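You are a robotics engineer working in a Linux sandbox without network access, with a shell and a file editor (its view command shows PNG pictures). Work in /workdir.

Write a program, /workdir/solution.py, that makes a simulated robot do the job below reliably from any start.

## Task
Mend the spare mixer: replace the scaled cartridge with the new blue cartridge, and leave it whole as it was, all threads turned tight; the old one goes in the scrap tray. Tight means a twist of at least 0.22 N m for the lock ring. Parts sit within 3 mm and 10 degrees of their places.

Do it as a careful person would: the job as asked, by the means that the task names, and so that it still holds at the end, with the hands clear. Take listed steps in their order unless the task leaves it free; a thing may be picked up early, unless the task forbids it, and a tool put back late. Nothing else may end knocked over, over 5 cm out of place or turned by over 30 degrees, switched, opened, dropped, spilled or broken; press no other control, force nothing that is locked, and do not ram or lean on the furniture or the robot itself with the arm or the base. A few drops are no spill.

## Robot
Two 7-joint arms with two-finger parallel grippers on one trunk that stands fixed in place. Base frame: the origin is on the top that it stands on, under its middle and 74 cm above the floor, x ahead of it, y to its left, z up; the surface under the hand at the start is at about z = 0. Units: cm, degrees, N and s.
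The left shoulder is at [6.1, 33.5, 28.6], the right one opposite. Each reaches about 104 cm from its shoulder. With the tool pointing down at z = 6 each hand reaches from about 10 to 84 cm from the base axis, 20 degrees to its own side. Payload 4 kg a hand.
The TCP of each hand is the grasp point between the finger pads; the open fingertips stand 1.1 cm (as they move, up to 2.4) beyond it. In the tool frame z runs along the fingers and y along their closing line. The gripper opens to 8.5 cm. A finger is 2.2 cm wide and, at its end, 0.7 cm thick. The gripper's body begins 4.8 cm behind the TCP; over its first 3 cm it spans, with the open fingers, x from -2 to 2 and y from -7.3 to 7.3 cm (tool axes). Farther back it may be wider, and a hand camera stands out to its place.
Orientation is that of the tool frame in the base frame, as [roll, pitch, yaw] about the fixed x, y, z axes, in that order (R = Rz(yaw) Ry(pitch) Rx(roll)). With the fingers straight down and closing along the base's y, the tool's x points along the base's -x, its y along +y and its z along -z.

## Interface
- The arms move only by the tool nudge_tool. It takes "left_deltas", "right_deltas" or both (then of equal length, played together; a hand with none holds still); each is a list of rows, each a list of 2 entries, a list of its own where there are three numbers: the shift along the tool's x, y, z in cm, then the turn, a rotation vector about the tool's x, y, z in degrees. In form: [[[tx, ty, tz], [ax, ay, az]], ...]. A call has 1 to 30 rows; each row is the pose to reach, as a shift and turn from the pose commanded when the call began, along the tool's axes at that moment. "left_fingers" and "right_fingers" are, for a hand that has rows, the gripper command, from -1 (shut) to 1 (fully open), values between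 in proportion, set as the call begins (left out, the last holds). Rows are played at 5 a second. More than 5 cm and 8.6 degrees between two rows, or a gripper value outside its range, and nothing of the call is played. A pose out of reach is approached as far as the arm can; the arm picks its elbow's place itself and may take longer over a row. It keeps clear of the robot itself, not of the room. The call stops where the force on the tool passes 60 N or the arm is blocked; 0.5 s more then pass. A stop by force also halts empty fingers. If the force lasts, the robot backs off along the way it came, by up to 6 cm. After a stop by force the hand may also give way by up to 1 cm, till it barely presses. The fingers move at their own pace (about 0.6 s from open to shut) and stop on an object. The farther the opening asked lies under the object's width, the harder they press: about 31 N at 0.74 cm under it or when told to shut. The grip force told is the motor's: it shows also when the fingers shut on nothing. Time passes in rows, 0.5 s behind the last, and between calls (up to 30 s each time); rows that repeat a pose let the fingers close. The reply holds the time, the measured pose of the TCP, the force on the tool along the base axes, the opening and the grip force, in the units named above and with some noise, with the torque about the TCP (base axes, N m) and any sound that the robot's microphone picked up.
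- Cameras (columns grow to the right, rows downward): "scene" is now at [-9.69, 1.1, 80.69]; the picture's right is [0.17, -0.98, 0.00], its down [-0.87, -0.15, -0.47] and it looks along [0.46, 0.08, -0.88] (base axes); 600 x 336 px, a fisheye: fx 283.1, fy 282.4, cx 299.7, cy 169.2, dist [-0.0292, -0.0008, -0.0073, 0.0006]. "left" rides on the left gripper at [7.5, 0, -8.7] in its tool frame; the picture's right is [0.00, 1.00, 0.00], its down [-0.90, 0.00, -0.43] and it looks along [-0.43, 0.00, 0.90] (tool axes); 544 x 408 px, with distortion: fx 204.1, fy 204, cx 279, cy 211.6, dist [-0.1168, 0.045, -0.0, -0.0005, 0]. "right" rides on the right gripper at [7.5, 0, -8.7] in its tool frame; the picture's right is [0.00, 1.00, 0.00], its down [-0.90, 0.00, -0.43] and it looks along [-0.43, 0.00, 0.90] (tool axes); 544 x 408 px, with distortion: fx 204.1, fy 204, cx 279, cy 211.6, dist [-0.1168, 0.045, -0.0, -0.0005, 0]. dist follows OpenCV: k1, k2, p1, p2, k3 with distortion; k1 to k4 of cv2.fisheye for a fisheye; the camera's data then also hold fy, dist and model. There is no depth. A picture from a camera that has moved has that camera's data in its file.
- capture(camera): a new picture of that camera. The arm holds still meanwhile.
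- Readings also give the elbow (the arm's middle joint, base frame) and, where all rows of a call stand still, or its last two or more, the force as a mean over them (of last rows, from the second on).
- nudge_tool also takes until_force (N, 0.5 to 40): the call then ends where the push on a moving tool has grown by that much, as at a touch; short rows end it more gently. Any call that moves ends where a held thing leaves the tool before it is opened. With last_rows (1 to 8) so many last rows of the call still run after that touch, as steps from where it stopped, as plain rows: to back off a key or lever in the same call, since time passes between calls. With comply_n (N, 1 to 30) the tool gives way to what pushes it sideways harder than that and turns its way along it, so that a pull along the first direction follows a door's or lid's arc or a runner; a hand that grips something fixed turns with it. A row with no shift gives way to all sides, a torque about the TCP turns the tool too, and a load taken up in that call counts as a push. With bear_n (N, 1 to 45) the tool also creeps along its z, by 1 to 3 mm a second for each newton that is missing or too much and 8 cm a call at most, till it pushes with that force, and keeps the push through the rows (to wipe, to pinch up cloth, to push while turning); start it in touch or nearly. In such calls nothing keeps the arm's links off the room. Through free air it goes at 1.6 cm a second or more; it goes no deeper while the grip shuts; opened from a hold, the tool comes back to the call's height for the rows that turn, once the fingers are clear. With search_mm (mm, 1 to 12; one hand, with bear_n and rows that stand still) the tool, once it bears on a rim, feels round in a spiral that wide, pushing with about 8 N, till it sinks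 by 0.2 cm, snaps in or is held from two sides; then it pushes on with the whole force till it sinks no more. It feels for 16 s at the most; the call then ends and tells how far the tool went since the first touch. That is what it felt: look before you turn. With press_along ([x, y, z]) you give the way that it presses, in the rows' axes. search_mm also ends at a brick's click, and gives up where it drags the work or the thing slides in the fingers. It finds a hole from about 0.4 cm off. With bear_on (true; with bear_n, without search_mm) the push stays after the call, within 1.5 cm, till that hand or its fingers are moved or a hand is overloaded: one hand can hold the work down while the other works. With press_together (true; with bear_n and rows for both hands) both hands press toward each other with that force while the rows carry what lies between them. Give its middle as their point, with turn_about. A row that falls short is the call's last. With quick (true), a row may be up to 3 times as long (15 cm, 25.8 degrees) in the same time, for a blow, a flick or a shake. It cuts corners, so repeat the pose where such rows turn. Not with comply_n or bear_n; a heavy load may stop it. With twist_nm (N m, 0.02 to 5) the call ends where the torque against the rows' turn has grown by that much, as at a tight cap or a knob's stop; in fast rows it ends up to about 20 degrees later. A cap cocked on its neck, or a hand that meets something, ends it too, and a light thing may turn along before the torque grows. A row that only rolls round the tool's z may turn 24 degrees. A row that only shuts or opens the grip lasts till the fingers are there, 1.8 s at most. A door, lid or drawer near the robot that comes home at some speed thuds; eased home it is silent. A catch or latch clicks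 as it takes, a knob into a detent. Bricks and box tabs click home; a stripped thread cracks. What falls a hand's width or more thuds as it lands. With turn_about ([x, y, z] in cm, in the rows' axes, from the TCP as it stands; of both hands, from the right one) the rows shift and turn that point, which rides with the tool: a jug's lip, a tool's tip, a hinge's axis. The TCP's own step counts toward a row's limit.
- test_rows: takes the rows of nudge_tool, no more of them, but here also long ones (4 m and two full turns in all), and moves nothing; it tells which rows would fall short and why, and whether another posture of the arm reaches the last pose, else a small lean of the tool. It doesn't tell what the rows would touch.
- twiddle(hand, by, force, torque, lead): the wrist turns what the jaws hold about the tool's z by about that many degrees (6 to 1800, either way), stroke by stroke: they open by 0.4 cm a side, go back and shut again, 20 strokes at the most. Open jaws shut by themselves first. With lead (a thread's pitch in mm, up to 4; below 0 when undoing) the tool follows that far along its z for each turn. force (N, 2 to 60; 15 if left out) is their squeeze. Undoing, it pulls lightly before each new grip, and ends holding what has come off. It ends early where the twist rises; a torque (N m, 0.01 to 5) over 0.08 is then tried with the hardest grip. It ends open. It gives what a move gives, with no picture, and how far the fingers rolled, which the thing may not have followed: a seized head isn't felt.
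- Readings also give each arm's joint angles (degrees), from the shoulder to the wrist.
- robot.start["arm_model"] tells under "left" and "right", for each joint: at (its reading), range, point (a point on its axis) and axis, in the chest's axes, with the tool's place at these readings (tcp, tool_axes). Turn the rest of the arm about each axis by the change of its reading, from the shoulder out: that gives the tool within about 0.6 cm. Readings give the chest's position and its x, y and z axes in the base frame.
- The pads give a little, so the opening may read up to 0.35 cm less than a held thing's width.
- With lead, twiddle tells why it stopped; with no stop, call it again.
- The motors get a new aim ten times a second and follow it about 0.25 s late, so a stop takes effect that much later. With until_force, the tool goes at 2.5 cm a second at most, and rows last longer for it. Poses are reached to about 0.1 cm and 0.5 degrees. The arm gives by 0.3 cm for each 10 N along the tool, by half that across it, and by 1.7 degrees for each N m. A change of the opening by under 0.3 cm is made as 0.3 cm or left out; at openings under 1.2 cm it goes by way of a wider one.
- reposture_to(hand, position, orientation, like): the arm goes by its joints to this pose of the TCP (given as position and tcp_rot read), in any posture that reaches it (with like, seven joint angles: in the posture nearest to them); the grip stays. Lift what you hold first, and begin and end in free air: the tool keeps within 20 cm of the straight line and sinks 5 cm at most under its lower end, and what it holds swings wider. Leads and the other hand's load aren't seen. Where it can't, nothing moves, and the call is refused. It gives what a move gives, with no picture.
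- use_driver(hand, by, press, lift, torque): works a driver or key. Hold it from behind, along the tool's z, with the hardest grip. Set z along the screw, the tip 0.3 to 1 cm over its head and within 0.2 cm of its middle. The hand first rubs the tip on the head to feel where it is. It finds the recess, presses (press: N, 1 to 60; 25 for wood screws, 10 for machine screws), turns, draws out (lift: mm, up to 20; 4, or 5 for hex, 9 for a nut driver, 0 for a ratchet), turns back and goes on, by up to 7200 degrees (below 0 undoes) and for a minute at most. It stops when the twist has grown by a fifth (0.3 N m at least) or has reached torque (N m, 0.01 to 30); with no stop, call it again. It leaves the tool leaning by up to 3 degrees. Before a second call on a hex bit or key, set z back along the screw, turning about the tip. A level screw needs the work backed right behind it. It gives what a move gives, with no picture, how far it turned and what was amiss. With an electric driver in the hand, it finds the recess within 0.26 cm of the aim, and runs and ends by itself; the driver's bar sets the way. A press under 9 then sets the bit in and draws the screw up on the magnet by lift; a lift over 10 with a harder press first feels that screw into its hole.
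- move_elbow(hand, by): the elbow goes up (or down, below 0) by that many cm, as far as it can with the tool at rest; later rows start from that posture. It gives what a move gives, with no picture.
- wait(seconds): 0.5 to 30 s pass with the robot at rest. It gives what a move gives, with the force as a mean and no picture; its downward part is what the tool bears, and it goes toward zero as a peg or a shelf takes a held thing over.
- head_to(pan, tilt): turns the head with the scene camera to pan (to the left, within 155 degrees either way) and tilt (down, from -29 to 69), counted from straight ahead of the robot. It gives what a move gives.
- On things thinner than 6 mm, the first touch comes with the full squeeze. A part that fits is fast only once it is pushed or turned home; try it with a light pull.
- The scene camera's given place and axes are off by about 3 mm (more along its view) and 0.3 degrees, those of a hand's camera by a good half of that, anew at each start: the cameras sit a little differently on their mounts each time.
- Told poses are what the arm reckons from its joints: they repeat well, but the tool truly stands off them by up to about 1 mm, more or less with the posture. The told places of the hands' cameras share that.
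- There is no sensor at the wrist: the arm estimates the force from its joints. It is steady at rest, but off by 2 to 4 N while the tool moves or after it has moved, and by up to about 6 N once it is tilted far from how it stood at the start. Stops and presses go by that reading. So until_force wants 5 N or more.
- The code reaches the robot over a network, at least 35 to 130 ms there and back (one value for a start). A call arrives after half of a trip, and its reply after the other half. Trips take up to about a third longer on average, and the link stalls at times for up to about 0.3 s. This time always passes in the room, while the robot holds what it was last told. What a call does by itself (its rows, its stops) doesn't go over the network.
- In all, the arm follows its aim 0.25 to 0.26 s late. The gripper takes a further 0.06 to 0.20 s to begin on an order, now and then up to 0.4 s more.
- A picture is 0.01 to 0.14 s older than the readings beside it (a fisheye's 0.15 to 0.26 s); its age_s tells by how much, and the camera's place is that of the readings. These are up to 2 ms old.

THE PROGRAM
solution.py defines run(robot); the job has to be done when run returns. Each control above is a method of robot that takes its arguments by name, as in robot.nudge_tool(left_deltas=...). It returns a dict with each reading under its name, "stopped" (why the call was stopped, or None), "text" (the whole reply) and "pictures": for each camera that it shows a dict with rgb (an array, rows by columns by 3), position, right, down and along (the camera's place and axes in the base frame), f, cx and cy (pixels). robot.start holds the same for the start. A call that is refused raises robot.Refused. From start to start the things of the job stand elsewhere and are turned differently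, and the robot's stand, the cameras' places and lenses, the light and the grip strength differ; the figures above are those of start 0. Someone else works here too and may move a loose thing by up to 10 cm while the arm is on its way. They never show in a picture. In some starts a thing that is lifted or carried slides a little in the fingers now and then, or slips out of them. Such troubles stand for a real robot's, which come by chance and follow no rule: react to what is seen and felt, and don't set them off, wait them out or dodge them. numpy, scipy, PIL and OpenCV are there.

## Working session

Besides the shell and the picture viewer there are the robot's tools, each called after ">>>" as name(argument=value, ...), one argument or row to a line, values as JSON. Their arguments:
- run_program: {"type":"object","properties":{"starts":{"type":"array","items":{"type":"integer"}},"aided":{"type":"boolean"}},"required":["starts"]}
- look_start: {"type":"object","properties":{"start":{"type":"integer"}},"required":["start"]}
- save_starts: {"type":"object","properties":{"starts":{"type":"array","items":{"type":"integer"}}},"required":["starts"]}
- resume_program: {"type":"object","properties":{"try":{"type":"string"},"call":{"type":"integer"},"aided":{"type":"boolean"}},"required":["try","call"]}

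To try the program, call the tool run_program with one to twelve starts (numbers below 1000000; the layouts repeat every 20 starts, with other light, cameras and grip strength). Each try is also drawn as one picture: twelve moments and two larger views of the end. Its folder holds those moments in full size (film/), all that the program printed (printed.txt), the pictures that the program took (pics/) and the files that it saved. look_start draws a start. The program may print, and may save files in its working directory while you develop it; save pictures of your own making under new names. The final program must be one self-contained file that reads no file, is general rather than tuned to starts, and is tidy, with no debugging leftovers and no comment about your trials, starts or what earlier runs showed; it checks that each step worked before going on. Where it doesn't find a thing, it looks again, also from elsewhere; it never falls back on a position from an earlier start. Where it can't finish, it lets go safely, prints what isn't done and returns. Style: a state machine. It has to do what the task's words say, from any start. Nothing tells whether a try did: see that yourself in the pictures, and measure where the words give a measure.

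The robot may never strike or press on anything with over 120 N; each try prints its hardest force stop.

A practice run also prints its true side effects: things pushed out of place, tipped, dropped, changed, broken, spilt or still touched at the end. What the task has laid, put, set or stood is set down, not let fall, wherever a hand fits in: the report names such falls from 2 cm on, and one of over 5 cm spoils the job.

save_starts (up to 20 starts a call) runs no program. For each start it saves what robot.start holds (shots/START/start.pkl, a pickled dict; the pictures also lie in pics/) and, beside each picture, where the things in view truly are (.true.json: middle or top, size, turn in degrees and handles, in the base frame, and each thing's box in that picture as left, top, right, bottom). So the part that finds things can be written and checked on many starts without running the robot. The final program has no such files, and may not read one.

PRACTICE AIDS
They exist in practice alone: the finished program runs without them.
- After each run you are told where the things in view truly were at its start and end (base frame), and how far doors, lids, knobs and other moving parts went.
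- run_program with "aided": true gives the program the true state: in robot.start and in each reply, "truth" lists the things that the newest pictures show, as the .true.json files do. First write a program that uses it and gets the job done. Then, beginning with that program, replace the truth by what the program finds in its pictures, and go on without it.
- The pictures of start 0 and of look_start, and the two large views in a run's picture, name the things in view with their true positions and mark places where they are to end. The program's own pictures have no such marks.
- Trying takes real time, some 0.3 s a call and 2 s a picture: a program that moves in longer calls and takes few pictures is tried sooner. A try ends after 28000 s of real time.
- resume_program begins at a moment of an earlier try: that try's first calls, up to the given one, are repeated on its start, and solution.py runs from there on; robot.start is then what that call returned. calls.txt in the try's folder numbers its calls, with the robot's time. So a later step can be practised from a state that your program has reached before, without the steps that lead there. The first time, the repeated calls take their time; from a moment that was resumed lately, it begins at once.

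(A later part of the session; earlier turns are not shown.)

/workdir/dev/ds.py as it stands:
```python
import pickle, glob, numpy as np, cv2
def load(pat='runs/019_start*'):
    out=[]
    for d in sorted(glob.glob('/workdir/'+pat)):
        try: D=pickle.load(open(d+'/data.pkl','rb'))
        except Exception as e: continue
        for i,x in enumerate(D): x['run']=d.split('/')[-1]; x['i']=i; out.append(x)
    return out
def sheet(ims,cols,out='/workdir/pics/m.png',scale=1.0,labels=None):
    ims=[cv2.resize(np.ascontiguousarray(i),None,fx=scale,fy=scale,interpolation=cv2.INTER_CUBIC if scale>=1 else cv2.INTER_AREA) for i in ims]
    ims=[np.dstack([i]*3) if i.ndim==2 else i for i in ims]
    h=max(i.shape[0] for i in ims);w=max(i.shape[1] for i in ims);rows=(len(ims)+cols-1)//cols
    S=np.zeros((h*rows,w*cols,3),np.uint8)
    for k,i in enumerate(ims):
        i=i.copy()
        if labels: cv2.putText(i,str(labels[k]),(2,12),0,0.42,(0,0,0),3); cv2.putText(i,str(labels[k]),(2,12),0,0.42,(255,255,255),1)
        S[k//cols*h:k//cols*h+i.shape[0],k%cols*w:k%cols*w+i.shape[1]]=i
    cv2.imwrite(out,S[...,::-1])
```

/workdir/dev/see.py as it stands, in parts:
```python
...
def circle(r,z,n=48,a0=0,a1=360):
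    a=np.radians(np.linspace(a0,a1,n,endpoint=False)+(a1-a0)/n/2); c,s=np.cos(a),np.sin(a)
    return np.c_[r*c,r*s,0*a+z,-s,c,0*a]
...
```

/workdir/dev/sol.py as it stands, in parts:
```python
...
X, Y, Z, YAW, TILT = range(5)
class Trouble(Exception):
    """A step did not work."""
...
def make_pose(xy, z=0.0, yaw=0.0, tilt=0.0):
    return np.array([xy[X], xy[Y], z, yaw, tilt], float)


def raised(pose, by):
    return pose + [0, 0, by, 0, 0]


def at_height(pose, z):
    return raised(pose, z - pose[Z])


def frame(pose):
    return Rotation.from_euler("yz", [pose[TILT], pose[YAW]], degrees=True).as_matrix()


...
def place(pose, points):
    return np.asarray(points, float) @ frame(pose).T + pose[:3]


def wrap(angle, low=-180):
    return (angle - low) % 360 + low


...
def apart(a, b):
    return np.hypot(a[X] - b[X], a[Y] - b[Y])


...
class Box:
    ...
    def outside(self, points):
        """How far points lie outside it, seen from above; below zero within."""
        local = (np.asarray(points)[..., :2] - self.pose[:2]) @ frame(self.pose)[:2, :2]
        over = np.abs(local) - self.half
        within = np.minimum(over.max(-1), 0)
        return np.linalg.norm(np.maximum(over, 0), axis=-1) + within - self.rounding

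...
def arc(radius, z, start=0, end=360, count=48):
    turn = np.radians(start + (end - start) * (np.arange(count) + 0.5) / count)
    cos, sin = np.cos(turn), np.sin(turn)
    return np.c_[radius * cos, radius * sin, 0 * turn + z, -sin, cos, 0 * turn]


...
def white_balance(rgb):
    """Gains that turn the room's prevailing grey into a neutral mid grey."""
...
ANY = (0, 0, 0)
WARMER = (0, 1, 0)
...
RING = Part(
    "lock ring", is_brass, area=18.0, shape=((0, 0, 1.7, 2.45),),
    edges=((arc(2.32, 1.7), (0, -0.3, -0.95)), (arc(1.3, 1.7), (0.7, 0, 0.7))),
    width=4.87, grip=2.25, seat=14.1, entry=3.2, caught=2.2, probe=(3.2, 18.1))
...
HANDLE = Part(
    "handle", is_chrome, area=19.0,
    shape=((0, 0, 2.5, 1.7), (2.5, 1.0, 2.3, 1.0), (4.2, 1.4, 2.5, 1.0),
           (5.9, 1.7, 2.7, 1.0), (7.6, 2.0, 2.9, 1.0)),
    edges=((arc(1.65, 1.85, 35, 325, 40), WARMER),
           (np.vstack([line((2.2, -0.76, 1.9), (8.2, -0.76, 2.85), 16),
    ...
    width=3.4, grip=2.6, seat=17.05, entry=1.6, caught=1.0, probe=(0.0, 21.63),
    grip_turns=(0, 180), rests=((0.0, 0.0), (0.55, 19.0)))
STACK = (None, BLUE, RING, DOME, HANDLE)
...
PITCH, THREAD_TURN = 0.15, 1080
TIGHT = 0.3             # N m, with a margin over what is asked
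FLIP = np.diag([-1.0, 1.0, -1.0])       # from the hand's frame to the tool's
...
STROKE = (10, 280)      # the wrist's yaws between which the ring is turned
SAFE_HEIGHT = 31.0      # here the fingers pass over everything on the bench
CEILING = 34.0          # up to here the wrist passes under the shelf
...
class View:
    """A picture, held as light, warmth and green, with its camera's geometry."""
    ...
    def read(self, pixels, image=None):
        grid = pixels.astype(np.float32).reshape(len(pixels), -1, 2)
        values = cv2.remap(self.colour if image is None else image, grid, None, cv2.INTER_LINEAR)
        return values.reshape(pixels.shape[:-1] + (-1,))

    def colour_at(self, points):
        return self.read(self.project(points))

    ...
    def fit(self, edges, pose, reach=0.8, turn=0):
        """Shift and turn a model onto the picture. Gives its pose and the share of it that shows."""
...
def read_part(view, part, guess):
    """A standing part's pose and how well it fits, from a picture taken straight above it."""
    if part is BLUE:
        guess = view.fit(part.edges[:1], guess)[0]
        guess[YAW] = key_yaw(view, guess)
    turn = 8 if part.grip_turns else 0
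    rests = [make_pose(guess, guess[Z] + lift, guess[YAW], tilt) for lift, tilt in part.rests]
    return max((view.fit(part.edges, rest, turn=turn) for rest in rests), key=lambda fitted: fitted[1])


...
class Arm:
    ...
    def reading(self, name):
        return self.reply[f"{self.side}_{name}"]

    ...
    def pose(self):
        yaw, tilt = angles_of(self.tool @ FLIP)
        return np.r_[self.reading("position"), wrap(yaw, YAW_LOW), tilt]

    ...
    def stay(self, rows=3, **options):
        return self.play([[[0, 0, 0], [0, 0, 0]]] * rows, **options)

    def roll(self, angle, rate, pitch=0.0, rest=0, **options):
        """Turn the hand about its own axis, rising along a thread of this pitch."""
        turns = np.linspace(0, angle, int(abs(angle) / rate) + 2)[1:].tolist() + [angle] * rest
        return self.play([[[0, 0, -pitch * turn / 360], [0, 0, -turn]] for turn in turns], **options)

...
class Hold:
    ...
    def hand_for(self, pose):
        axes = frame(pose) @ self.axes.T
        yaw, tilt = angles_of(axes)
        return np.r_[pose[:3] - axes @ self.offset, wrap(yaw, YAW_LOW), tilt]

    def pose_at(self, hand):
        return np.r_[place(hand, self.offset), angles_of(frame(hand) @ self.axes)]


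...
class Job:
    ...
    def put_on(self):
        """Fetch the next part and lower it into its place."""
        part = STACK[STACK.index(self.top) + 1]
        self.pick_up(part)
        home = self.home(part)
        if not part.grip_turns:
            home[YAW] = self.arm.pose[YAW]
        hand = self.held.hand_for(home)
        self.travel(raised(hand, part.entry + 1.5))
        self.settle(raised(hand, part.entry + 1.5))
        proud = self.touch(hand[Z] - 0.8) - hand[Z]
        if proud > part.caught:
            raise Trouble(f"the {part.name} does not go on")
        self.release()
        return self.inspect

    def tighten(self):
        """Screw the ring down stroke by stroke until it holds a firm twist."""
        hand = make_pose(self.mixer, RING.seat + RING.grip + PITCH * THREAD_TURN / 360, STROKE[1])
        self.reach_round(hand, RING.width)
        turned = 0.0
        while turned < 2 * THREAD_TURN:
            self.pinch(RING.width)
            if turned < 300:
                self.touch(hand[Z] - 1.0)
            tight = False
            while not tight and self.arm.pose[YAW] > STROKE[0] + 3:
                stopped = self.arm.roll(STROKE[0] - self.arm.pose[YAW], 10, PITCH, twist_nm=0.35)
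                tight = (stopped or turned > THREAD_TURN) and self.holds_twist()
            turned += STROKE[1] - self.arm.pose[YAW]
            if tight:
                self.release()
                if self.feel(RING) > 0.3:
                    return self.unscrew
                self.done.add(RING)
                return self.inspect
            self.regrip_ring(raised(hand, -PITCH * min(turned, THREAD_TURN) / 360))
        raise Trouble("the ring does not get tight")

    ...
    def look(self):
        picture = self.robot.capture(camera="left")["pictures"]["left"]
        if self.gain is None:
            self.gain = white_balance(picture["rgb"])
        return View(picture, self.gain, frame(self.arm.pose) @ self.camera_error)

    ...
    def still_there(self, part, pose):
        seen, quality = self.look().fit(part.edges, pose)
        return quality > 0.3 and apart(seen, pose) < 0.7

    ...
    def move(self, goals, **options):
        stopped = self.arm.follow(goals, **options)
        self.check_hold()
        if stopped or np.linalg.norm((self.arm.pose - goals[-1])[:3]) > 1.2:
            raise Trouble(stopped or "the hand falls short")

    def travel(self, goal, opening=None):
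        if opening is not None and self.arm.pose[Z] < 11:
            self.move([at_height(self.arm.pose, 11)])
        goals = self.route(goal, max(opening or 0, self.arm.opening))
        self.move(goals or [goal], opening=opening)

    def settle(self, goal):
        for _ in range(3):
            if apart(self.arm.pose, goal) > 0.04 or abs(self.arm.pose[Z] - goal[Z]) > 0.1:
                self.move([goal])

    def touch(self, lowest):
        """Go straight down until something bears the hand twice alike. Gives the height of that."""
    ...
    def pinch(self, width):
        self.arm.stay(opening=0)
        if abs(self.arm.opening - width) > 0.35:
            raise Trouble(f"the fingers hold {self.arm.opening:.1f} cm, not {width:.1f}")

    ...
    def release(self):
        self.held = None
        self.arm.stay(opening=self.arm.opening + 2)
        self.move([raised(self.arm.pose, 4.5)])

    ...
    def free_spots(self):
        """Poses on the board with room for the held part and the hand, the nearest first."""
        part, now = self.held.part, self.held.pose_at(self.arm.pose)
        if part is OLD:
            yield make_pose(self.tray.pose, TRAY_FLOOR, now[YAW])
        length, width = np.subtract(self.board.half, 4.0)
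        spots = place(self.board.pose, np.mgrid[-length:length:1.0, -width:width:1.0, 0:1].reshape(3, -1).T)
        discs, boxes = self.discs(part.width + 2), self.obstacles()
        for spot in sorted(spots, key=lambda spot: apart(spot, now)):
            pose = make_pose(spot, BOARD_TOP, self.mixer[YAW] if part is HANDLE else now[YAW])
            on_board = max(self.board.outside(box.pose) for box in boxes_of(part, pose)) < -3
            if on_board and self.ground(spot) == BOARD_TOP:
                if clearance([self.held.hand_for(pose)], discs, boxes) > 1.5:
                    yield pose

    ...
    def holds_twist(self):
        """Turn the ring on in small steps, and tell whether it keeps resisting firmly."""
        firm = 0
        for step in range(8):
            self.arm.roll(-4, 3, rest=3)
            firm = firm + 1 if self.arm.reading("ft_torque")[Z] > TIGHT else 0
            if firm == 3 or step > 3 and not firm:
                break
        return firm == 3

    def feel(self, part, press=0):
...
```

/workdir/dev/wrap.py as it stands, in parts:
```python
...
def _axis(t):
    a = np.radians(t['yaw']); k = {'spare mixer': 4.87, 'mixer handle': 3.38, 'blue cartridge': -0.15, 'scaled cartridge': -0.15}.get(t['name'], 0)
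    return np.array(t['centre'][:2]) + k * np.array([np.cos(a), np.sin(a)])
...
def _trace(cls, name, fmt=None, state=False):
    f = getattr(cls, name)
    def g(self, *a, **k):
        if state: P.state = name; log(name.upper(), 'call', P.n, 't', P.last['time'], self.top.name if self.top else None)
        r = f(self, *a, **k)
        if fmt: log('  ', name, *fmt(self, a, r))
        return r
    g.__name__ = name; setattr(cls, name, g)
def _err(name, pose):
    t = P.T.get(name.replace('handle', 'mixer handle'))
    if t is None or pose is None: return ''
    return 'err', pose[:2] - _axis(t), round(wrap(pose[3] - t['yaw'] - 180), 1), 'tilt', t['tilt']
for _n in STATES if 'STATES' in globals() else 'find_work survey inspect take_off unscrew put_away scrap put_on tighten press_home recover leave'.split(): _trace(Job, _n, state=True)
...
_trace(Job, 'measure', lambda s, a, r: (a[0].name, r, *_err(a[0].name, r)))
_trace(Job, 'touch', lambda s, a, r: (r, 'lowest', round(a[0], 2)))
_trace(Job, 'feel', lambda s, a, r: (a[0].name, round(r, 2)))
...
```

```bash
cd /workdir; cut -c1-230 runs/022_start0/log.txt
```

```text
FIND_WORK call 0 t 0.0 handle
SURVEY call 3 t 4.3 handle
 q0.83/0.10 q0.44/0.10 q0.00/0.60 q0.09/1.08   look_into_mixer [30.02 -1.19  0.   90.38  0.  ] handle err [-0.08  0.28] 0.4 tilt 0
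 q0.92/0.56 q0.47/0.56 q0.00/0.92 q0.00/0.60 q0.93/0.05 q0.48/0.05 q0.00/0.84 q0.00/0.38   look_into_mixer [30.24 -1.66  0.   90.3   0.  ] handle err [ 0.14 -0.19] 0.3 tilt 0
INSPECT call 15 t 16.5 handle
 q0.92/0.28 q0.48/0.28 q0.01/0.69 q0.04/0.92   look_into_mixer [30.1  -1.42  0.   91.44  0.  ] handle err [-0.    0.05] 1.4 tilt 0
TAKE_OFF call 18 t 20.3 handle
   heard 29.1 pop
   grab handle [30.08 -1.46 19.6  91.    0.2 ] [ 0.04 -0.   -2.57] 3.4
PUT_AWAY call 24 t 29.1 handle
   touch 3.61 lowest 2.07
   !! MOVED 39.6 mixer handle [21.8, -7.0, 2.5] -89.0 -> [22.0, -6.7, 1.9] -88.0 19
   release [ 21.87 -10.42   8.14  91.8   -0.3 ]
INSPECT call 31 t 40.9 dome cover
 q0.88/0.03 q0.91/0.04 q0.20/0.15 q0.07/0.83   look_into_mixer [30.09 -1.46  0.   88.84  0.  ] dome cover err [-0.01  0.01] -1.2 tilt 0
TAKE_OFF call 35 t 44.9 dome cover
   grab dome cover [30.1  -1.48 16.45 89.   -0.  ] [-0.   -0.   -2.56] 5.52
PUT_AWAY call 38 t 50.7 dome cover
   heard 52.1 pop
   touch 3.63 lowest 2.06
   release [ 22.86 -16.35   8.14  89.1    0.1 ]
INSPECT call 45 t 63.2 lock ring
 q0.23/0.24 q0.50/0.06 q0.74/0.05 q0.19/0.42   look_into_mixer [30.04 -1.44  0.   89.95  0.  ] lock ring err [-0.06  0.03] -0.1 tilt 0
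UNSCREW call 49 t 67.4 lock ring
   roll 270 yaw 280.2 z 16.48 T -0.12 F [0.7, 0.8, 2.8] False -180.0
   roll -270 yaw 9.9 z 16.48 T -0.09 F [2.2, 0.1, 0.6] False -180.0
   roll 270 yaw 280.5 z 16.62 T 0.13 F [5.3, 1.6, 1.0] False 90.0
   roll -270 yaw 9.8 z 16.59 T -0.11 F [0.3, -1.0, 1.1] False 90.0
   roll 270 yaw 280.0 z 16.69 T -0.08 F [1.7, 0.8, 0.8] False 0.0
   roll -270 yaw 9.6 z 16.67 T -0.06 F [1.3, 1.4, 1.2] False 0.0
   roll 270 yaw 279.9 z 16.83 T -0.03 F [1.1, 0.4, 0.3] False -90.0
   roll -270 yaw 10.2 z 16.82 T -0.05 F [0.7, 0.1, 2.1] False -90.0
   roll 270 yaw 280.3 z 16.93 T -0.18 F [1.4, -0.6, -0.3] False 180.0
   !! MOVED 137.8 lock ring [30.1, -1.5, 15.5] 180.0 -> [30.0, -1.6, 16.9] 180.0 0
PUT_AWAY call 78 t 137.8 lock ring
   touch 3.3 lowest 1.75
   release [ 20.96  14.56   7.81 280.1    0.1 ]
INSPECT call 85 t 150.1 blue cartridge
 q0.28/0.22 q0.17/1.05 q0.16/0.43 q0.80/0.03   look_into_mixer [30.07 -1.42  0.   89.27  0.  ] scaled cartridge err [-0.03  0.05] -0.7 tilt 0
TAKE_OFF call 89 t 157.7 scaled cartridge
   grab scaled cartridge [30.06 -1.43 19.2  89.3   0.1 ] [ 0.01  0.   -7.45] 0.92
PUT_AWAY call 98 t 169.6 scaled cartridge
   touch 8.78 lowest 7.35
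   release [ 34.7  -19.47  13.33  89.4   -0.  ]
INSPECT call 105 t 181.8 None
 q0.25/0.24 q0.20/0.33 q0.30/0.16 q0.73/0.03   look_into_mixer [30.08 -1.45  0.   90.43  0.  ] None err [-0.02  0.02] 0.4 tilt 0
SCRAP call 108 t 184.8 None
INSPECT call 111 t 187.4 None
 q0.27/0.23 q0.45/0.08 q0.24/0.30 q0.72/0.02   look_into_mixer [30.1  -1.45  0.   90.05  0.  ] None err [-0.    0.02] 0.1 tilt 0
PUT_ON call 114 t 190.1 None
 q0.97/0.49 q1.00/0.00 q1.00/0.10 q1.00/0.00   measure blue cartridge [ 33.18  24.19   1.   -21.42   0.  ] err [0.04 0.05] 0.6 tilt 0
 q0.79/0.06   still_there True
 q0.57/0.09   still_there True
   grab blue cartridge [33.13 24.21  8.35 68.6   0.2 ] [-0.01 -0.   -7.35] 0.92
   touch 19.15 lowest 18.3
   release [ 30.12  -1.49  23.67 179.7   -0.  ]
INSPECT call 137 t 221.8 None
 q0.20/1.07 q0.12/1.05 q0.14/0.46 q0.82/0.02   look_into_mixer [30.1  -1.43  0.   89.46  0.  ] blue cartridge err [0.   0.04] -0.5 tilt 0
PRESS_HOME call 140 t 225.5 blue cartridge
   touch 20.97 lowest 20.1
   feel blue cartridge 0.07
INSPECT call 146 t 236.9 blue cartridge
 q0.15/1.04 q0.15/1.06 q0.15/0.41 q0.80/0.02   look_into_mixer [30.1  -1.45  0.   89.09  0.  ] blue cartridge err [-0.    0.02] -0.9 tilt 0
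PUT_ON call 149 t 238.6 blue cartridge
   unreachable left hand would fall short: row 3, 4 (row 3: joint 4 at its end (1 is at the shoulder); short by 1.9 cm and 0.0 degrees; no clear posture reaches the 
 q0.85/0.12   measure lock ring [ 21.02  14.53   1.   -79.9    0.  ] err [0.02 0.03] -79.9 tilt 0
 q0.58/0.07   still_there True
 q0.49/0.02   still_there True
   grab lock ring [ 21.07  14.54   3.23 -30.3    0.2 ] [-0.05 -0.   -2.24] 4.84
   touch 16.75 lowest 15.54
   release [ 30.13  -1.48  21.25 -30.2   -0.1 ]
INSPECT call 168 t 266.3 blue cartridge
 q0.15/0.22 q0.49/0.03 q0.79/0.03 q0.21/0.34   look_into_mixer [30.06 -1.45  0.   88.74  0.  ] lock ring err [-0.04  0.02] -1.3 tilt 0
TIGHTEN call 171 t 270.8 lock ring
   touch 16.79 lowest 15.8
   roll -270 yaw 9.8 z 16.66 T 0.02 F [0.8, -0.7, 1.2] False -91.0
   roll 270 yaw 280.1 z 16.7 T 0.04 F [0.0, -0.3, 1.9] False -91.0
   touch 16.65 lowest 15.8
   roll -270 yaw 9.7 z 16.52 T 0.11 F [-1.7, -1.3, 1.9] False -1.0
   roll 270 yaw 280.2 z 16.48 T -0.07 F [2.1, 2.1, -0.3] False -1.0
   roll -270 yaw 9.8 z 16.39 T 0.0 F [2.2, -1.2, 3.5] False 89.0
   roll 270 yaw 280.3 z 16.42 T -0.08 F [-0.3, -0.9, 1.4] False 89.0
   roll -270 yaw 10.3 z 16.42 T 0.01 F [1.3, -1.1, 1.0] False 179.0
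   roll 270 yaw 279.8 z 16.41 T 0.04 F [0.0, 1.0, 1.7] False 179.0
   !! STOP 207 355.8 [30.1, -1.54, 16.35] stopped in row 3 (left hand): the torque grew by the amount asked; the commanded pose is now the measured one
   roll -270 yaw 264.8 z 16.35 T -0.56 F [3.2, -0.5, 0.4] True 162.0
   roll -4 yaw 262.8 z 16.37 T 0.36 F [2.4, 0.2, 2.1] False 162.0
   roll -4 yaw 259.3 z 16.36 T 0.65 F [-1.2, 0.5, 0.7] False 160.0
   roll -4 yaw 254.6 z 16.34 T 0.37 F [1.5, 1.6, 0.3] False 159.0
   holds_twist True
   release [ 30.15  -1.46  20.86 254.     0.2 ]
   touch 18.11 lowest 17.3
   feel lock ring 0.01
INSPECT call 217 t 376.2 lock ring
 q0.23/0.24 q0.29/0.00 q0.84/0.02 q0.22/0.33   look_into_mixer [30.08 -1.47  0.   90.56  0.  ] lock ring err [-0.02  0.  ] 0.6 tilt 0
PUT_ON call 220 t 377.9 lock ring
 q0.72/0.09   measure dome cover [ 22.84 -16.34   1.    89.     0.  ] err [0.04 0.06] -1.0 tilt 0
 q0.70/0.06   still_there True
 q0.65/0.09   still_there True
   grab dome cover [ 22.81 -16.35   3.53 119.9    0.1 ] [-0.01 -0.   -2.52] 5.48
   touch 16.47 lowest 15.57
   release [ 30.12  -1.5   20.98 119.8   -0.1 ]
INSPECT call 235 t 400.6 lock ring
 q0.92/0.04 q0.95/0.03 q0.45/0.03 q0.12/0.46   look_into_mixer [30.1  -1.45  0.   89.94  0.  ] dome cover err [0.   0.02] -0.1 tilt 0
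PRESS_HOME call 238 t 402.6 dome cover
   touch 19.15 lowest 18.25
   heard 412.9 snap
   !! STOP 244 413.8 [29.83, -1.39, 21.78] stopped in row 3 (left hand): the held thing left the tool; the commanded pose is now the measured one
   feel dome cover -0.04
INSPECT call 245 t 414.8 dome cover
 q0.93/0.04 q0.97/0.04 q0.47/0.05 q0.08/0.51   look_into_mixer [30.06 -1.45  0.   90.68  0.  ] dome cover err [-0.04  0.02] 0.7 tilt 0
PUT_ON call 248 t 416.4 dome cover
 q0.39/0.65 q0.79/0.23   measure handle [ 22.15 -10.39   1.55  91.89  19.  ] err [ 0.03 -0.41] -0.1 tilt 19
 q0.55/0.04   still_there True
 q0.25/0.03   still_there False
 q0.35/0.63 q0.76/0.04   measure handle [ 22.17 -10.35   1.55  91.31  19.  ] err [ 0.05 -0.37] -0.7 tilt 19
 q0.77/0.15   still_there True
 q0.24/0.04   still_there False
 q0.30/0.57 q0.80/0.05   measure handle [ 22.12 -10.37   1.55  91.68  19.  ] err [-0.   -0.39] -0.3 tilt 19
 q0.64/0.13   still_there True
 q0.30/0.04   still_there True
   grab handle [22.06 -9.58  4.11 91.8  19.1 ] [ 0.04 -0.   -2.64] 3.4
   touch 21.42 lowest 18.89
  ## put_on: the handle does not go on
RECOVER call 287 t 461.1 dome cover
   !! INHAND 469.2 mixer handle [-0.01 -0.06  0.19] tilt 0 [21.8, -6.9, 2.6] op 3.4
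   touch 3.8 lowest 2.14
   release [ 21.94 -10.37   8.27  90.9    0.  ]
INSPECT call 294 t 472.8 dome cover
 q0.90/0.02 q0.93/0.02 q0.49/0.04 q0.10/0.43   look_into_mixer [30.07 -1.47  0.   89.81  0.  ] dome cover err [-0.03 -0.  ] -0.2 tilt 0
PUT_ON call 298 t 476.6 dome cover
 q0.81/0.05 q0.47/0.54   measure handle [ 21.88 -10.36   1.    91.61   0.  ] err [-0.04 -0.08] -0.4 tilt 0
 q0.72/0.08   still_there True
 q0.41/0.16   still_there True
   grab handle [ 21.91 -10.37   3.62  91.5    0.1 ] [ 0.01  0.   -2.62] 3.4
   touch 19.78 lowest 18.87
   release [30.05 -1.43 24.32 89.6  -0.3 ]
INSPECT call 318 t 503.2 dome cover
 q0.88/0.03 q0.44/0.02 q0.00/0.66 q0.00/1.12   look_into_mixer [30.08 -1.45  0.   90.85  0.  ] handle err [-0.02  0.02] 0.9 tilt 0
PRESS_HOME call 321 t 504.8 handle
   touch 21.73 lowest 20.83
   heard 515.1 snap
   feel handle -0.01
INSPECT call 327 t 516.3 handle
 q0.88/0.02 q0.44/0.02 q0.01/0.64 q0.00/0.06   look_into_mixer [30.09 -1.43  0.   91.26  0.  ] handle err [-0.01  0.04] 1.3 tilt 0
LEAVE call 330 t 518.0 handle
  ## The mixer is mended.
END 332 520.7 [('blue cartridge', [30.1, -1.7, 15.2], -91.0, 0), ('dome cover', [30.1, -1.5, 15.3], -89.0, 0), ('mixer handle', [30.1, 1.9, 18.5], -90.0, 0), ('scrap tray', [34.6, -19.5, 2.3], -90.0, 0), ('spare mixer', [30.1, 3.4
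```

```bash
cd /workdir; grep -n -E "handle|roll -4|STOP|##|unreach|touch" runs/022_start2/log.txt | cut -c1-200 | grep -v look_into; python3 - <<'E'
import pickle
D=pickle.load(open('runs/022_start0/data.pkl','rb'))
for x in D:
    if 245<x['call']<320: t=x['known']['mixer handle']; print(x['call'],x['last']['left_position'],t['centre'],t['yaw'],t['tilt'],t['foot_top_z'],t['size'])
E
```

```text
1:FIND_WORK call 0 t 0.0 handle
2:SURVEY call 3 t 4.5 handle
5:INSPECT call 15 t 17.6 handle
7:TAKE_OFF call 18 t 21.5 handle
8:   grab handle [35.14  3.51 19.67 91.9  -0.1 ] [-0.04  0.   -2.61] 3.38
9:PUT_AWAY call 24 t 30.9 handle
11:   touch 3.62 lowest 2.11
20:   touch 4.29 lowest 2.07
36:   touch 3.58 lowest 1.75
43:   touch 8.71 lowest 7.29
55:   touch 19.18 lowest 18.31
60:   touch 20.99 lowest 20.1
69:   touch 16.84 lowest 15.56
74:   touch 16.81 lowest 15.8
77:   touch 16.68 lowest 15.8
78:   !! STOP 185 319.1 [35.16, 3.47, 16.63] stopped in row 12 (left hand): the torque grew by the amount asked; the commanded pose is now the measured one
80:   roll -4 yaw 163.4 z 16.63 T -0.26 F [-1.1, -1.1, 1.5] False 152.0
81:   roll -4 yaw 159.4 z 16.63 T 0.0 F [-1.3, -1.1, 0.5] False 148.0
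82:   roll -4 yaw 155.1 z 16.63 T -0.06 F [-0.9, -0.7, 0.9] False 144.0
83:   roll -4 yaw 151.0 z 16.63 T 0.01 F [-0.9, -0.8, 0.0] False 140.0
84:   roll -4 yaw 147.4 z 16.63 T -0.23 F [-0.7, 0.2, 0.6] False 136.0
92:   !! STOP 212 381.2 [35.13, 3.37, 16.33] stopped in row 3 (left hand): the torque grew by the amount asked; the commanded pose is now the measured one
94:   roll -4 yaw 262.8 z 16.32 T 0.33 F [-3.1, -1.9, 1.7] False 162.0
95:   roll -4 yaw 259.0 z 16.29 T 0.45 F [-0.4, 0.3, 1.0] False 159.0
96:   roll -4 yaw 254.7 z 16.28 T 0.32 F [-2.1, 0.4, 0.6] False 159.0
99:   touch 18.17 lowest 17.3
108:   touch 17.11 lowest 15.57
113:   touch 19.2 lowest 18.25
119: q0.77/0.10 q0.44/0.65   measure handle [26.9  -5.63  1.   90.09  0.  ] err [ 0.   -0.15] 0.1 tilt 0
122:   grab handle [26.92 -5.55  3.6  90.2   0.1 ] [-0.09  0.   -2.6 ] 3.38
123:   touch 21.21 lowest 18.85
124:  ## put_on: the handle does not go on
126:   touch 3.62 lowest 2.1
131: q0.82/0.02 q0.45/0.57   measure handle [26.82 -5.55  1.   90.09  0.  ] err [ 0.02 -0.17] 0.1 tilt 0
134:   grab handle [26.84 -5.6   3.55 89.8   0.  ] [ 0.05 -0.   -2.55] 3.38
135:   touch 19.7 lowest 18.8
139:PRESS_HOME call 306 t 513.9 handle
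140:   touch 21.8 lowest 20.83
142:   feel handle 0.02
143:INSPECT call 312 t 525.4 handle
145:LEAVE call 315 t 527.1 handle
146:  ## The mixer is mended.
147:END 317 529.9 [('blue cartridge', [35.1, 3.2, 15.2], -89.0, 0), ('dome cover', [35.1, 3.4, 15.3], -93.0, 0), ('mixer handle', [35.1, 6.8, 18.5], -89.0, 0), ('spare mixer', [35.1, 8.3, 8.1], -90.0,
248 [30.17, 6.06, 23.77] [22.0, -6.6, 1.9] -88.0 19 [-1.2, 5.0] [10.2, 3.4, 2.9]
251 [17.94, -3.91, 10.97] [22.0, -6.6, 1.9] -88.0 19 [-1.2, 5.0] [10.2, 3.4, 2.9]
255 [22.19, -9.5, 9.05] [22.0, -6.6, 1.9] -88.0 19 [-1.2, 5.0] [10.2, 3.4, 2.9]
260 [22.07, -9.63, 4.06] [22.0, -6.6, 1.9] -88.0 19 [-1.2, 5.0] [10.2, 3.4, 2.9]
264 [18.18, -4.03, 11.07] [22.0, -6.6, 1.9] -88.0 19 [-1.2, 5.0] [10.2, 3.4, 2.9]
267 [22.18, -9.46, 9.0] [22.0, -6.6, 1.9] -88.0 19 [-1.2, 5.0] [10.2, 3.4, 2.9]
272 [22.15, -9.48, 4.02] [22.0, -6.6, 1.9] -88.0 19 [-1.2, 5.0] [10.2, 3.4, 2.9]
276 [18.27, -3.89, 11.04] [22.0, -6.6, 1.9] -88.0 19 [-1.2, 5.0] [10.2, 3.4, 2.9]
279 [22.08, -9.47, 8.95] [22.0, -6.6, 1.9] -88.0 19 [-1.2, 5.0] [10.2, 3.4, 2.9]
281 [22.08, -9.55, 4.06] [22.0, -6.6, 1.9] -88.0 19 [-1.2, 5.0] [10.2, 3.4, 2.9]
298 [30.12, 6.05, 23.85] [21.8, -6.9, 2.5] -88.0 0 [1.0, 4.0] [10.2, 3.4, 2.9]
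301 [18.12, -4.07, 10.95] [21.8, -6.9, 2.5] -88.0 0 [1.0, 4.0] [10.2, 3.4, 2.9]
305 [21.92, -10.32, 8.57] [21.8, -6.9, 2.5] -88.0 0 [1.0, 4.0] [10.2, 3.4, 2.9]
310 [21.91, -10.37, 3.62] [21.8, -6.9, 2.5] -88.0 0 [1.0, 4.0] [10.2, 3.4, 2.9]
```

```bash
cd /workdir/dev; cat > t10.py <<'E'
from ds import *
from sol import *
from cam import axis
np.set_printoptions(precision=2,suppress=True,linewidth=220)
D=load(); CAL=pickle.load(open('cal.pkl','rb'))
G={x['run']:white_balance(x['pic']['rgb']) for x in D if x['tag']=='mixer0'}
def tool(x): return Rotation.from_euler('xyz',x['last']['left_tcp_rot'],degrees=True).as_matrix()
def view(x): return View(x['pic'],G[x['run']],tool(x)@CAL[x['run']][1])
def foot(t):
    p=make_pose(t['centre'],t['centre'][2],t['yaw']+180,t['tilt']); p[:3]=place(p,(-3.39,0,-1.45)); return p
S=[(view(x),foot(x['known']['mixer handle'])) for x in D if x['tag']=='nadir mixer handle']
for x in load('runs/022*'):
    t=x['known'].get('mixer handle')
    if t and x['state']=='put_on' and apart(x['pic']['position'],foot(t))<0.8 and t['centre'][2]<5:
        S.append((View(x['pic'],x['gain'],tool(x)@FLIP@x['err']),foot(t)))
ims=[]
for v,p in S:
    out=[]
    for edges in (HANDLE.edges,HANDLE.edges[:2],HANDLE.edges[:1],((arc(1.65,1.85,60,300,40),WARMER),),((arc(1.6,1.85,35,325,40),WARMER),),((arc(1.7,1.85,35,325,40),ANY),)):
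        q,s=v.fit(edges,p+[0.2,0.1,0,0,0],turn=8*(len(edges)>1)); out+=[(frame(p).T@(q[:3]-p[:3]))[0],s]
    print(p,np.array(out))
    xs,ys=np.meshgrid(np.arange(-2.5,2.5,0.035),np.arange(2.5,-2.5,-0.035)); c=v.colour_at(place(p,np.dstack([xs,ys,0*xs+1.85])))
    im=np.hstack([np.clip(np.exp(c[...,0])*120,0,255),np.clip(c[...,1]*900,0,255)]).astype(np.uint8); im=np.dstack([im]*3).copy()
    for k in (0,143):
        for a in range(0,360,15): cv2.circle(im,(int(round(k+71.4+48.6*np.cos(np.radians(a)))),int(round(71.4+48.6*np.sin(np.radians(a))))),0,(255,0,0),2)
    ims.append(im)
sheet(ims,4)
E
python3 t10.py
```

```text
[19.26  1.52  1.63 91.   19.  ] [-0.04  0.61 -0.04  0.67 -0.04  0.65 -0.04  0.72 -0.1   0.38 -0.02  0.78]
[24.2  -3.59  1.05 90.    0.  ] [-0.18  0.75 -0.15  0.66 -0.17  0.65 -0.17  0.78 -0.2   0.57 -0.11  0.78]
[24.2  -3.49  1.05 90.    0.  ] [-0.02  0.38 -0.01  0.56 -0.01  0.65 -0.02  0.72 -0.03  0.6   0.06  0.82]
[24.1   6.51  1.05 90.    0.  ] [-0.12  0.78 -0.16  0.68 -0.13  0.57 -0.18  0.7  -0.21  0.65 -0.11  0.68]
[24.2  -8.49  1.05 90.    0.  ] [-0.15  0.49 -0.15  0.68 -0.15  0.72 -0.15  0.82 -0.18  0.62 -0.09  0.68]
[19.1  -8.49  1.05 90.    0.  ] [-0.15  0.52 -0.14  0.78 -0.14  0.7  -0.16  0.85 -0.18  0.62 -0.09  0.68]
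[19.2  -8.59  1.05 90.    0.  ] [-0.01  0.77 -0.01  0.7  -0.    0.68 -0.01  0.8  -0.02  0.68  0.06  0.65]
[24.1  -3.49  1.05 90.    0.  ] [-0.11  0.67 -0.09  0.6  -0.09  0.68 -0.12  0.88 -0.14  0.7  -0.05  0.72]
[19.1   6.51  1.05 90.    0.  ] [-0.26  0.72 -0.24  0.58 -0.24  0.65 -0.26  0.72 -0.32  0.6  -0.22  0.78]
[19.2  -8.49  1.05 90.    0.  ] [-0.13  0.46 -0.12  0.7  -0.12  0.65 -0.14  0.7  -0.16  0.62 -0.06  0.68]
[ 22.13 -10.28   1.63  92.    19.  ] [-0.11  0.78 -0.14  0.68 -0.13  0.57 -0.13  0.7  -0.2   0.45 -0.08  0.72]
[ 22.13 -10.28   1.63  92.    19.  ] [-0.08  0.81 -0.08  0.68 -0.08  0.6  -0.1   0.62 -0.16  0.42 -0.06  0.68]
[ 22.13 -10.28   1.63  92.    19.  ] [-0.09  0.8  -0.1   0.69 -0.09  0.65 -0.11  0.7  -0.15  0.4  -0.07  0.72]
[ 21.92 -10.29   1.05  92.     0.  ] [-0.07  0.81 -0.06  0.73 -0.06  0.75 -0.05  0.88 -0.08  0.68  0.01  0.72]
[26.9  -5.49  1.05 90.    0.  ] [-0.14  0.78 -0.12  0.7  -0.12  0.68 -0.11  0.78 -0.14  0.7  -0.06  0.88]
[26.8  -5.39  1.05 90.    0.  ] [-0.16  0.81 -0.14  0.73 -0.14  0.7  -0.14  0.78 -0.16  0.78 -0.08  0.82]
```

View /workdir/pics/m.png

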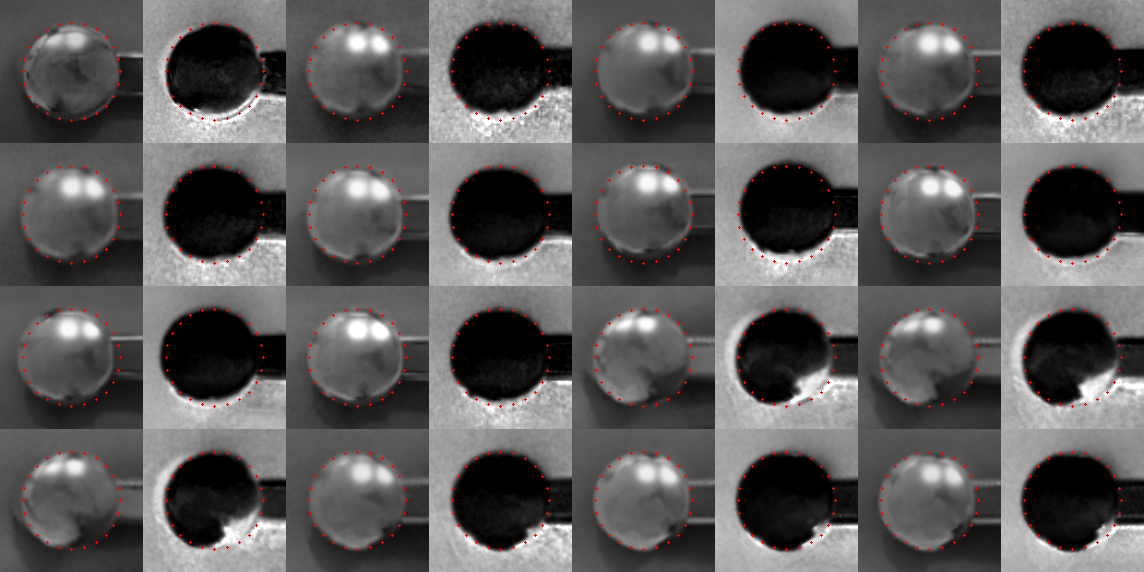

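```bash
cd /workdir/dev; python3 - <<'E'
s=open('sol.py').read()
def rep(a,b):
    global s
    assert s.count(a)==1,(s.count(a),a)
    s=s.replace(a,b)
rep("edges=((arc(1.65, 1.85, 35, 325, 40), WARMER),","edges=((arc(1.7, 1.85, 35, 325, 40), ANY),")
rep("rests=((0.0, 0.0), (0.55, 19.0)))","rests=((0.0, 0.0), (0.58, 19.0)))")
rep("""    return max((view.fit(part.edges, rest, turn=turn) for rest in rests), key=lambda fitted: fitted[1])
""","""    pose, _ = max((view.fit(part.edges, rest, turn=turn) for rest in rests), key=lambda fitted: fitted[1])
    return view.fit(part.edges[:2], pose, reach=0.3, turn=turn // 4)
""")
rep("""        seen, quality = self.look().fit(part.edges, pose)
        return quality > 0.3 and apart(seen, pose) < 0.7""","""        seen, quality = self.look().fit(part.edges[:2], pose)
        return quality > 0.25 and apart(seen, pose) < 0.6""")
rep("""        hand = self.held.hand_for(home)
        self.travel(raised(hand, part.entry + 1.5))
        self.settle(raised(hand, part.entry + 1.5))
        proud = self.touch(hand[Z] - 0.8) - hand[Z]
        if proud > part.caught:
            raise Trouble(f"the {part.name} does not go on")
        self.release()
        return self.inspect
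""","""        hand = self.held.hand_for(home)
        above = raised(hand, part.entry + 1.4)
        self.travel(above)
        for x, y in PROBES:
            self.settle(np.r_[place(at_height(above, above[Z]) * [1, 1, 1, 1, 0], (x, y, 0)), above[3:]])
            if self.touch(hand[Z] - 0.8) < hand[Z] + part.caught:
                self.release()
                return self.inspect
            self.move([at_height(self.arm.pose, above[Z])], step=1.0)
        raise Trouble(f"the {part.name} does not go on")
""")
rep("np.r_[place(at_height(above, above[Z]) * [1, 1, 1, 1, 0], (x, y, 0)), above[3:]]","shifted(above, x, y)")
rep('''def frame(pose):''','''def shifted(pose, ahead, left):
    """The pose moved on its level, ahead along its yaw and to the left of that."""
    return np.r_[place(pose * [1, 1, 1, 1, 0], (ahead, left, 0)), pose[3:]]


def frame(pose):''')
rep("SAFE_HEIGHT = 31.0 ","PROBES = ((0, 0), (-0.17, 0), (0.17, 0), (0, 0.17), (0, -0.17), (-0.34, 0), (0.34, 0))\nSAFE_HEIGHT = 31.0 ")
rep("""        turned = 0.0
        while turned < 2 * THREAD_TURN:
            self.pinch(RING.width)
            if turned < 300:
                self.touch(hand[Z] - 1.0)
            tight = False
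            while not tight and self.arm.pose[YAW] > STROKE[0] + 3:
                stopped = self.arm.roll(STROKE[0] - self.arm.pose[YAW], 10, PITCH, twist_nm=0.35)
                tight = (stopped or turned > THREAD_TURN) and self.holds_twist()
            turned += STROKE[1] - self.arm.pose[YAW]
            if tight:
""","""        turned = 0.0
        for _ in range(12):
            self.pinch(RING.width)
            if turned < 200:
                self.touch(hand[Z] - 1.0)
            left = THREAD_TURN - turned
            angle = min(self.arm.pose[YAW] - STROKE[0], max(left, 20 if left > -100 else 120))
            stopped = self.arm.roll(-angle, 10 if left > 0 else 5, PITCH, twist_nm=0.35)
            tight = (stopped or angle > left - 5) and self.holds_twist()
            turned += STROKE[1] - self.arm.pose[YAW]
            if tight:
""")
rep('''        firm = 0
        for step in range(8):
            self.arm.roll(-4, 3, rest=3)
            firm = firm + 1 if self.arm.reading("ft_torque")[Z] > TIGHT else 0
            if firm == 3 or step > 3 and not firm:
                break
        return firm == 3
''','''        twists = []
        while len(twists) < 7:
            self.arm.roll(-4, 3, rest=3)
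            twists.append(self.twist())
            if len(twists) >= 3 and min(twists[-3:]) > TIGHT:
                return True
            if len(twists) >= 4 and twists[-1] < TIGHT / 2:
                break
        return False

    def twist(self):
        """The torque against a tightening turn, as the mean of several readings."""
        readings = [self.arm.reading("ft_torque")[Z]]
        for _ in range(4):
            self.arm.stay(1)
            readings.append(self.arm.reading("ft_torque")[Z])
        self.readings = readings
        return np.mean(readings)
''')
rep("for spot in sorted(spots, key=lambda spot: apart(spot, now)):","handy = now if self.board.outside(now) < 0 and apart(now, self.mixer) > 8 else shifted(self.mixer, -7, 8)\n        for spot in sorted(spots, key=lambda spot: apart(spot, handy)):")
open('sol.py','w').write(s)
w=open('wrap.py').read()
w=w.replace("_trace(Job, 'touch',","""CEN = {'mixer handle': (3.39, 0, 1.45), 'blue cartridge': (-0.15, 0, 3.4), 'scaled cartridge': (-0.15, 0, 3.4), 'dome cover': (0, 0, 1.45), 'lock ring': (0, 0, 0.85)}
def _foot(n):
    t = P.T[n]; p = make_pose(t['centre'], t['centre'][2], t['yaw'] + 180, t['tilt']); p[:3] = place(p, -np.array(CEN[n])); return p
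def _hold(s):
    if not s.held or not P.T: return ()
    n = s.held.part.name.replace('handle', 'mixer handle')
    if n not in P.T: return ()
    f = _foot(n); e = f - s.held.pose_at(s.arm.pose); e[3] = wrap(e[3])
    return 'true-believed', e, 'off axis', f[:2] - _axis(P.T['spare mixer']) if apart(f, s.mixer) < 2 else ''
_trace(Job, 'twist', lambda s, a, r: (round(r, 2), getattr(s, 'readings', '')))
_trace(Job, 'touch',""").replace("(r, 'lowest', round(a[0], 2)))","(r, 'lowest', round(a[0], 2), *_hold(s)))")
w=w.replace("return 'err', pose[:2] - _axis(t),","return 'err', pose[:2] - (_foot(t['name'])[:2] if t['name'] in CEN else _axis(t)),")
open('wrap.py','w').write(w)
E
python3 t9.py | tail -4; cat sol.py wrap.py > ../solution.py
```

```text
blue cartridge 12 [-0.02 -0.02  0.09  0.    0.93] [-0.18 -0.08 -0.99  0.    0.78] [0.1  0.07 1.72 0.   1.  ]
lock ring 10 [-0.01 -0.04  4.    0.    0.83] [-0.1  -0.13  4.    0.    0.74] [0.1  0.04 4.   0.   0.88]
dome cover 10 [-0.07 -0.03  4.    0.    0.67] [-0.22 -0.17  4.    0.    0.62] [0.05 0.05 4.   0.   0.73]
mixer handle 10 [-0.04 -0.1  -0.04  0.    0.72] [-0.15 -0.32 -0.81  0.    0.63] [0.07 0.05 0.56 0.   0.83]
```

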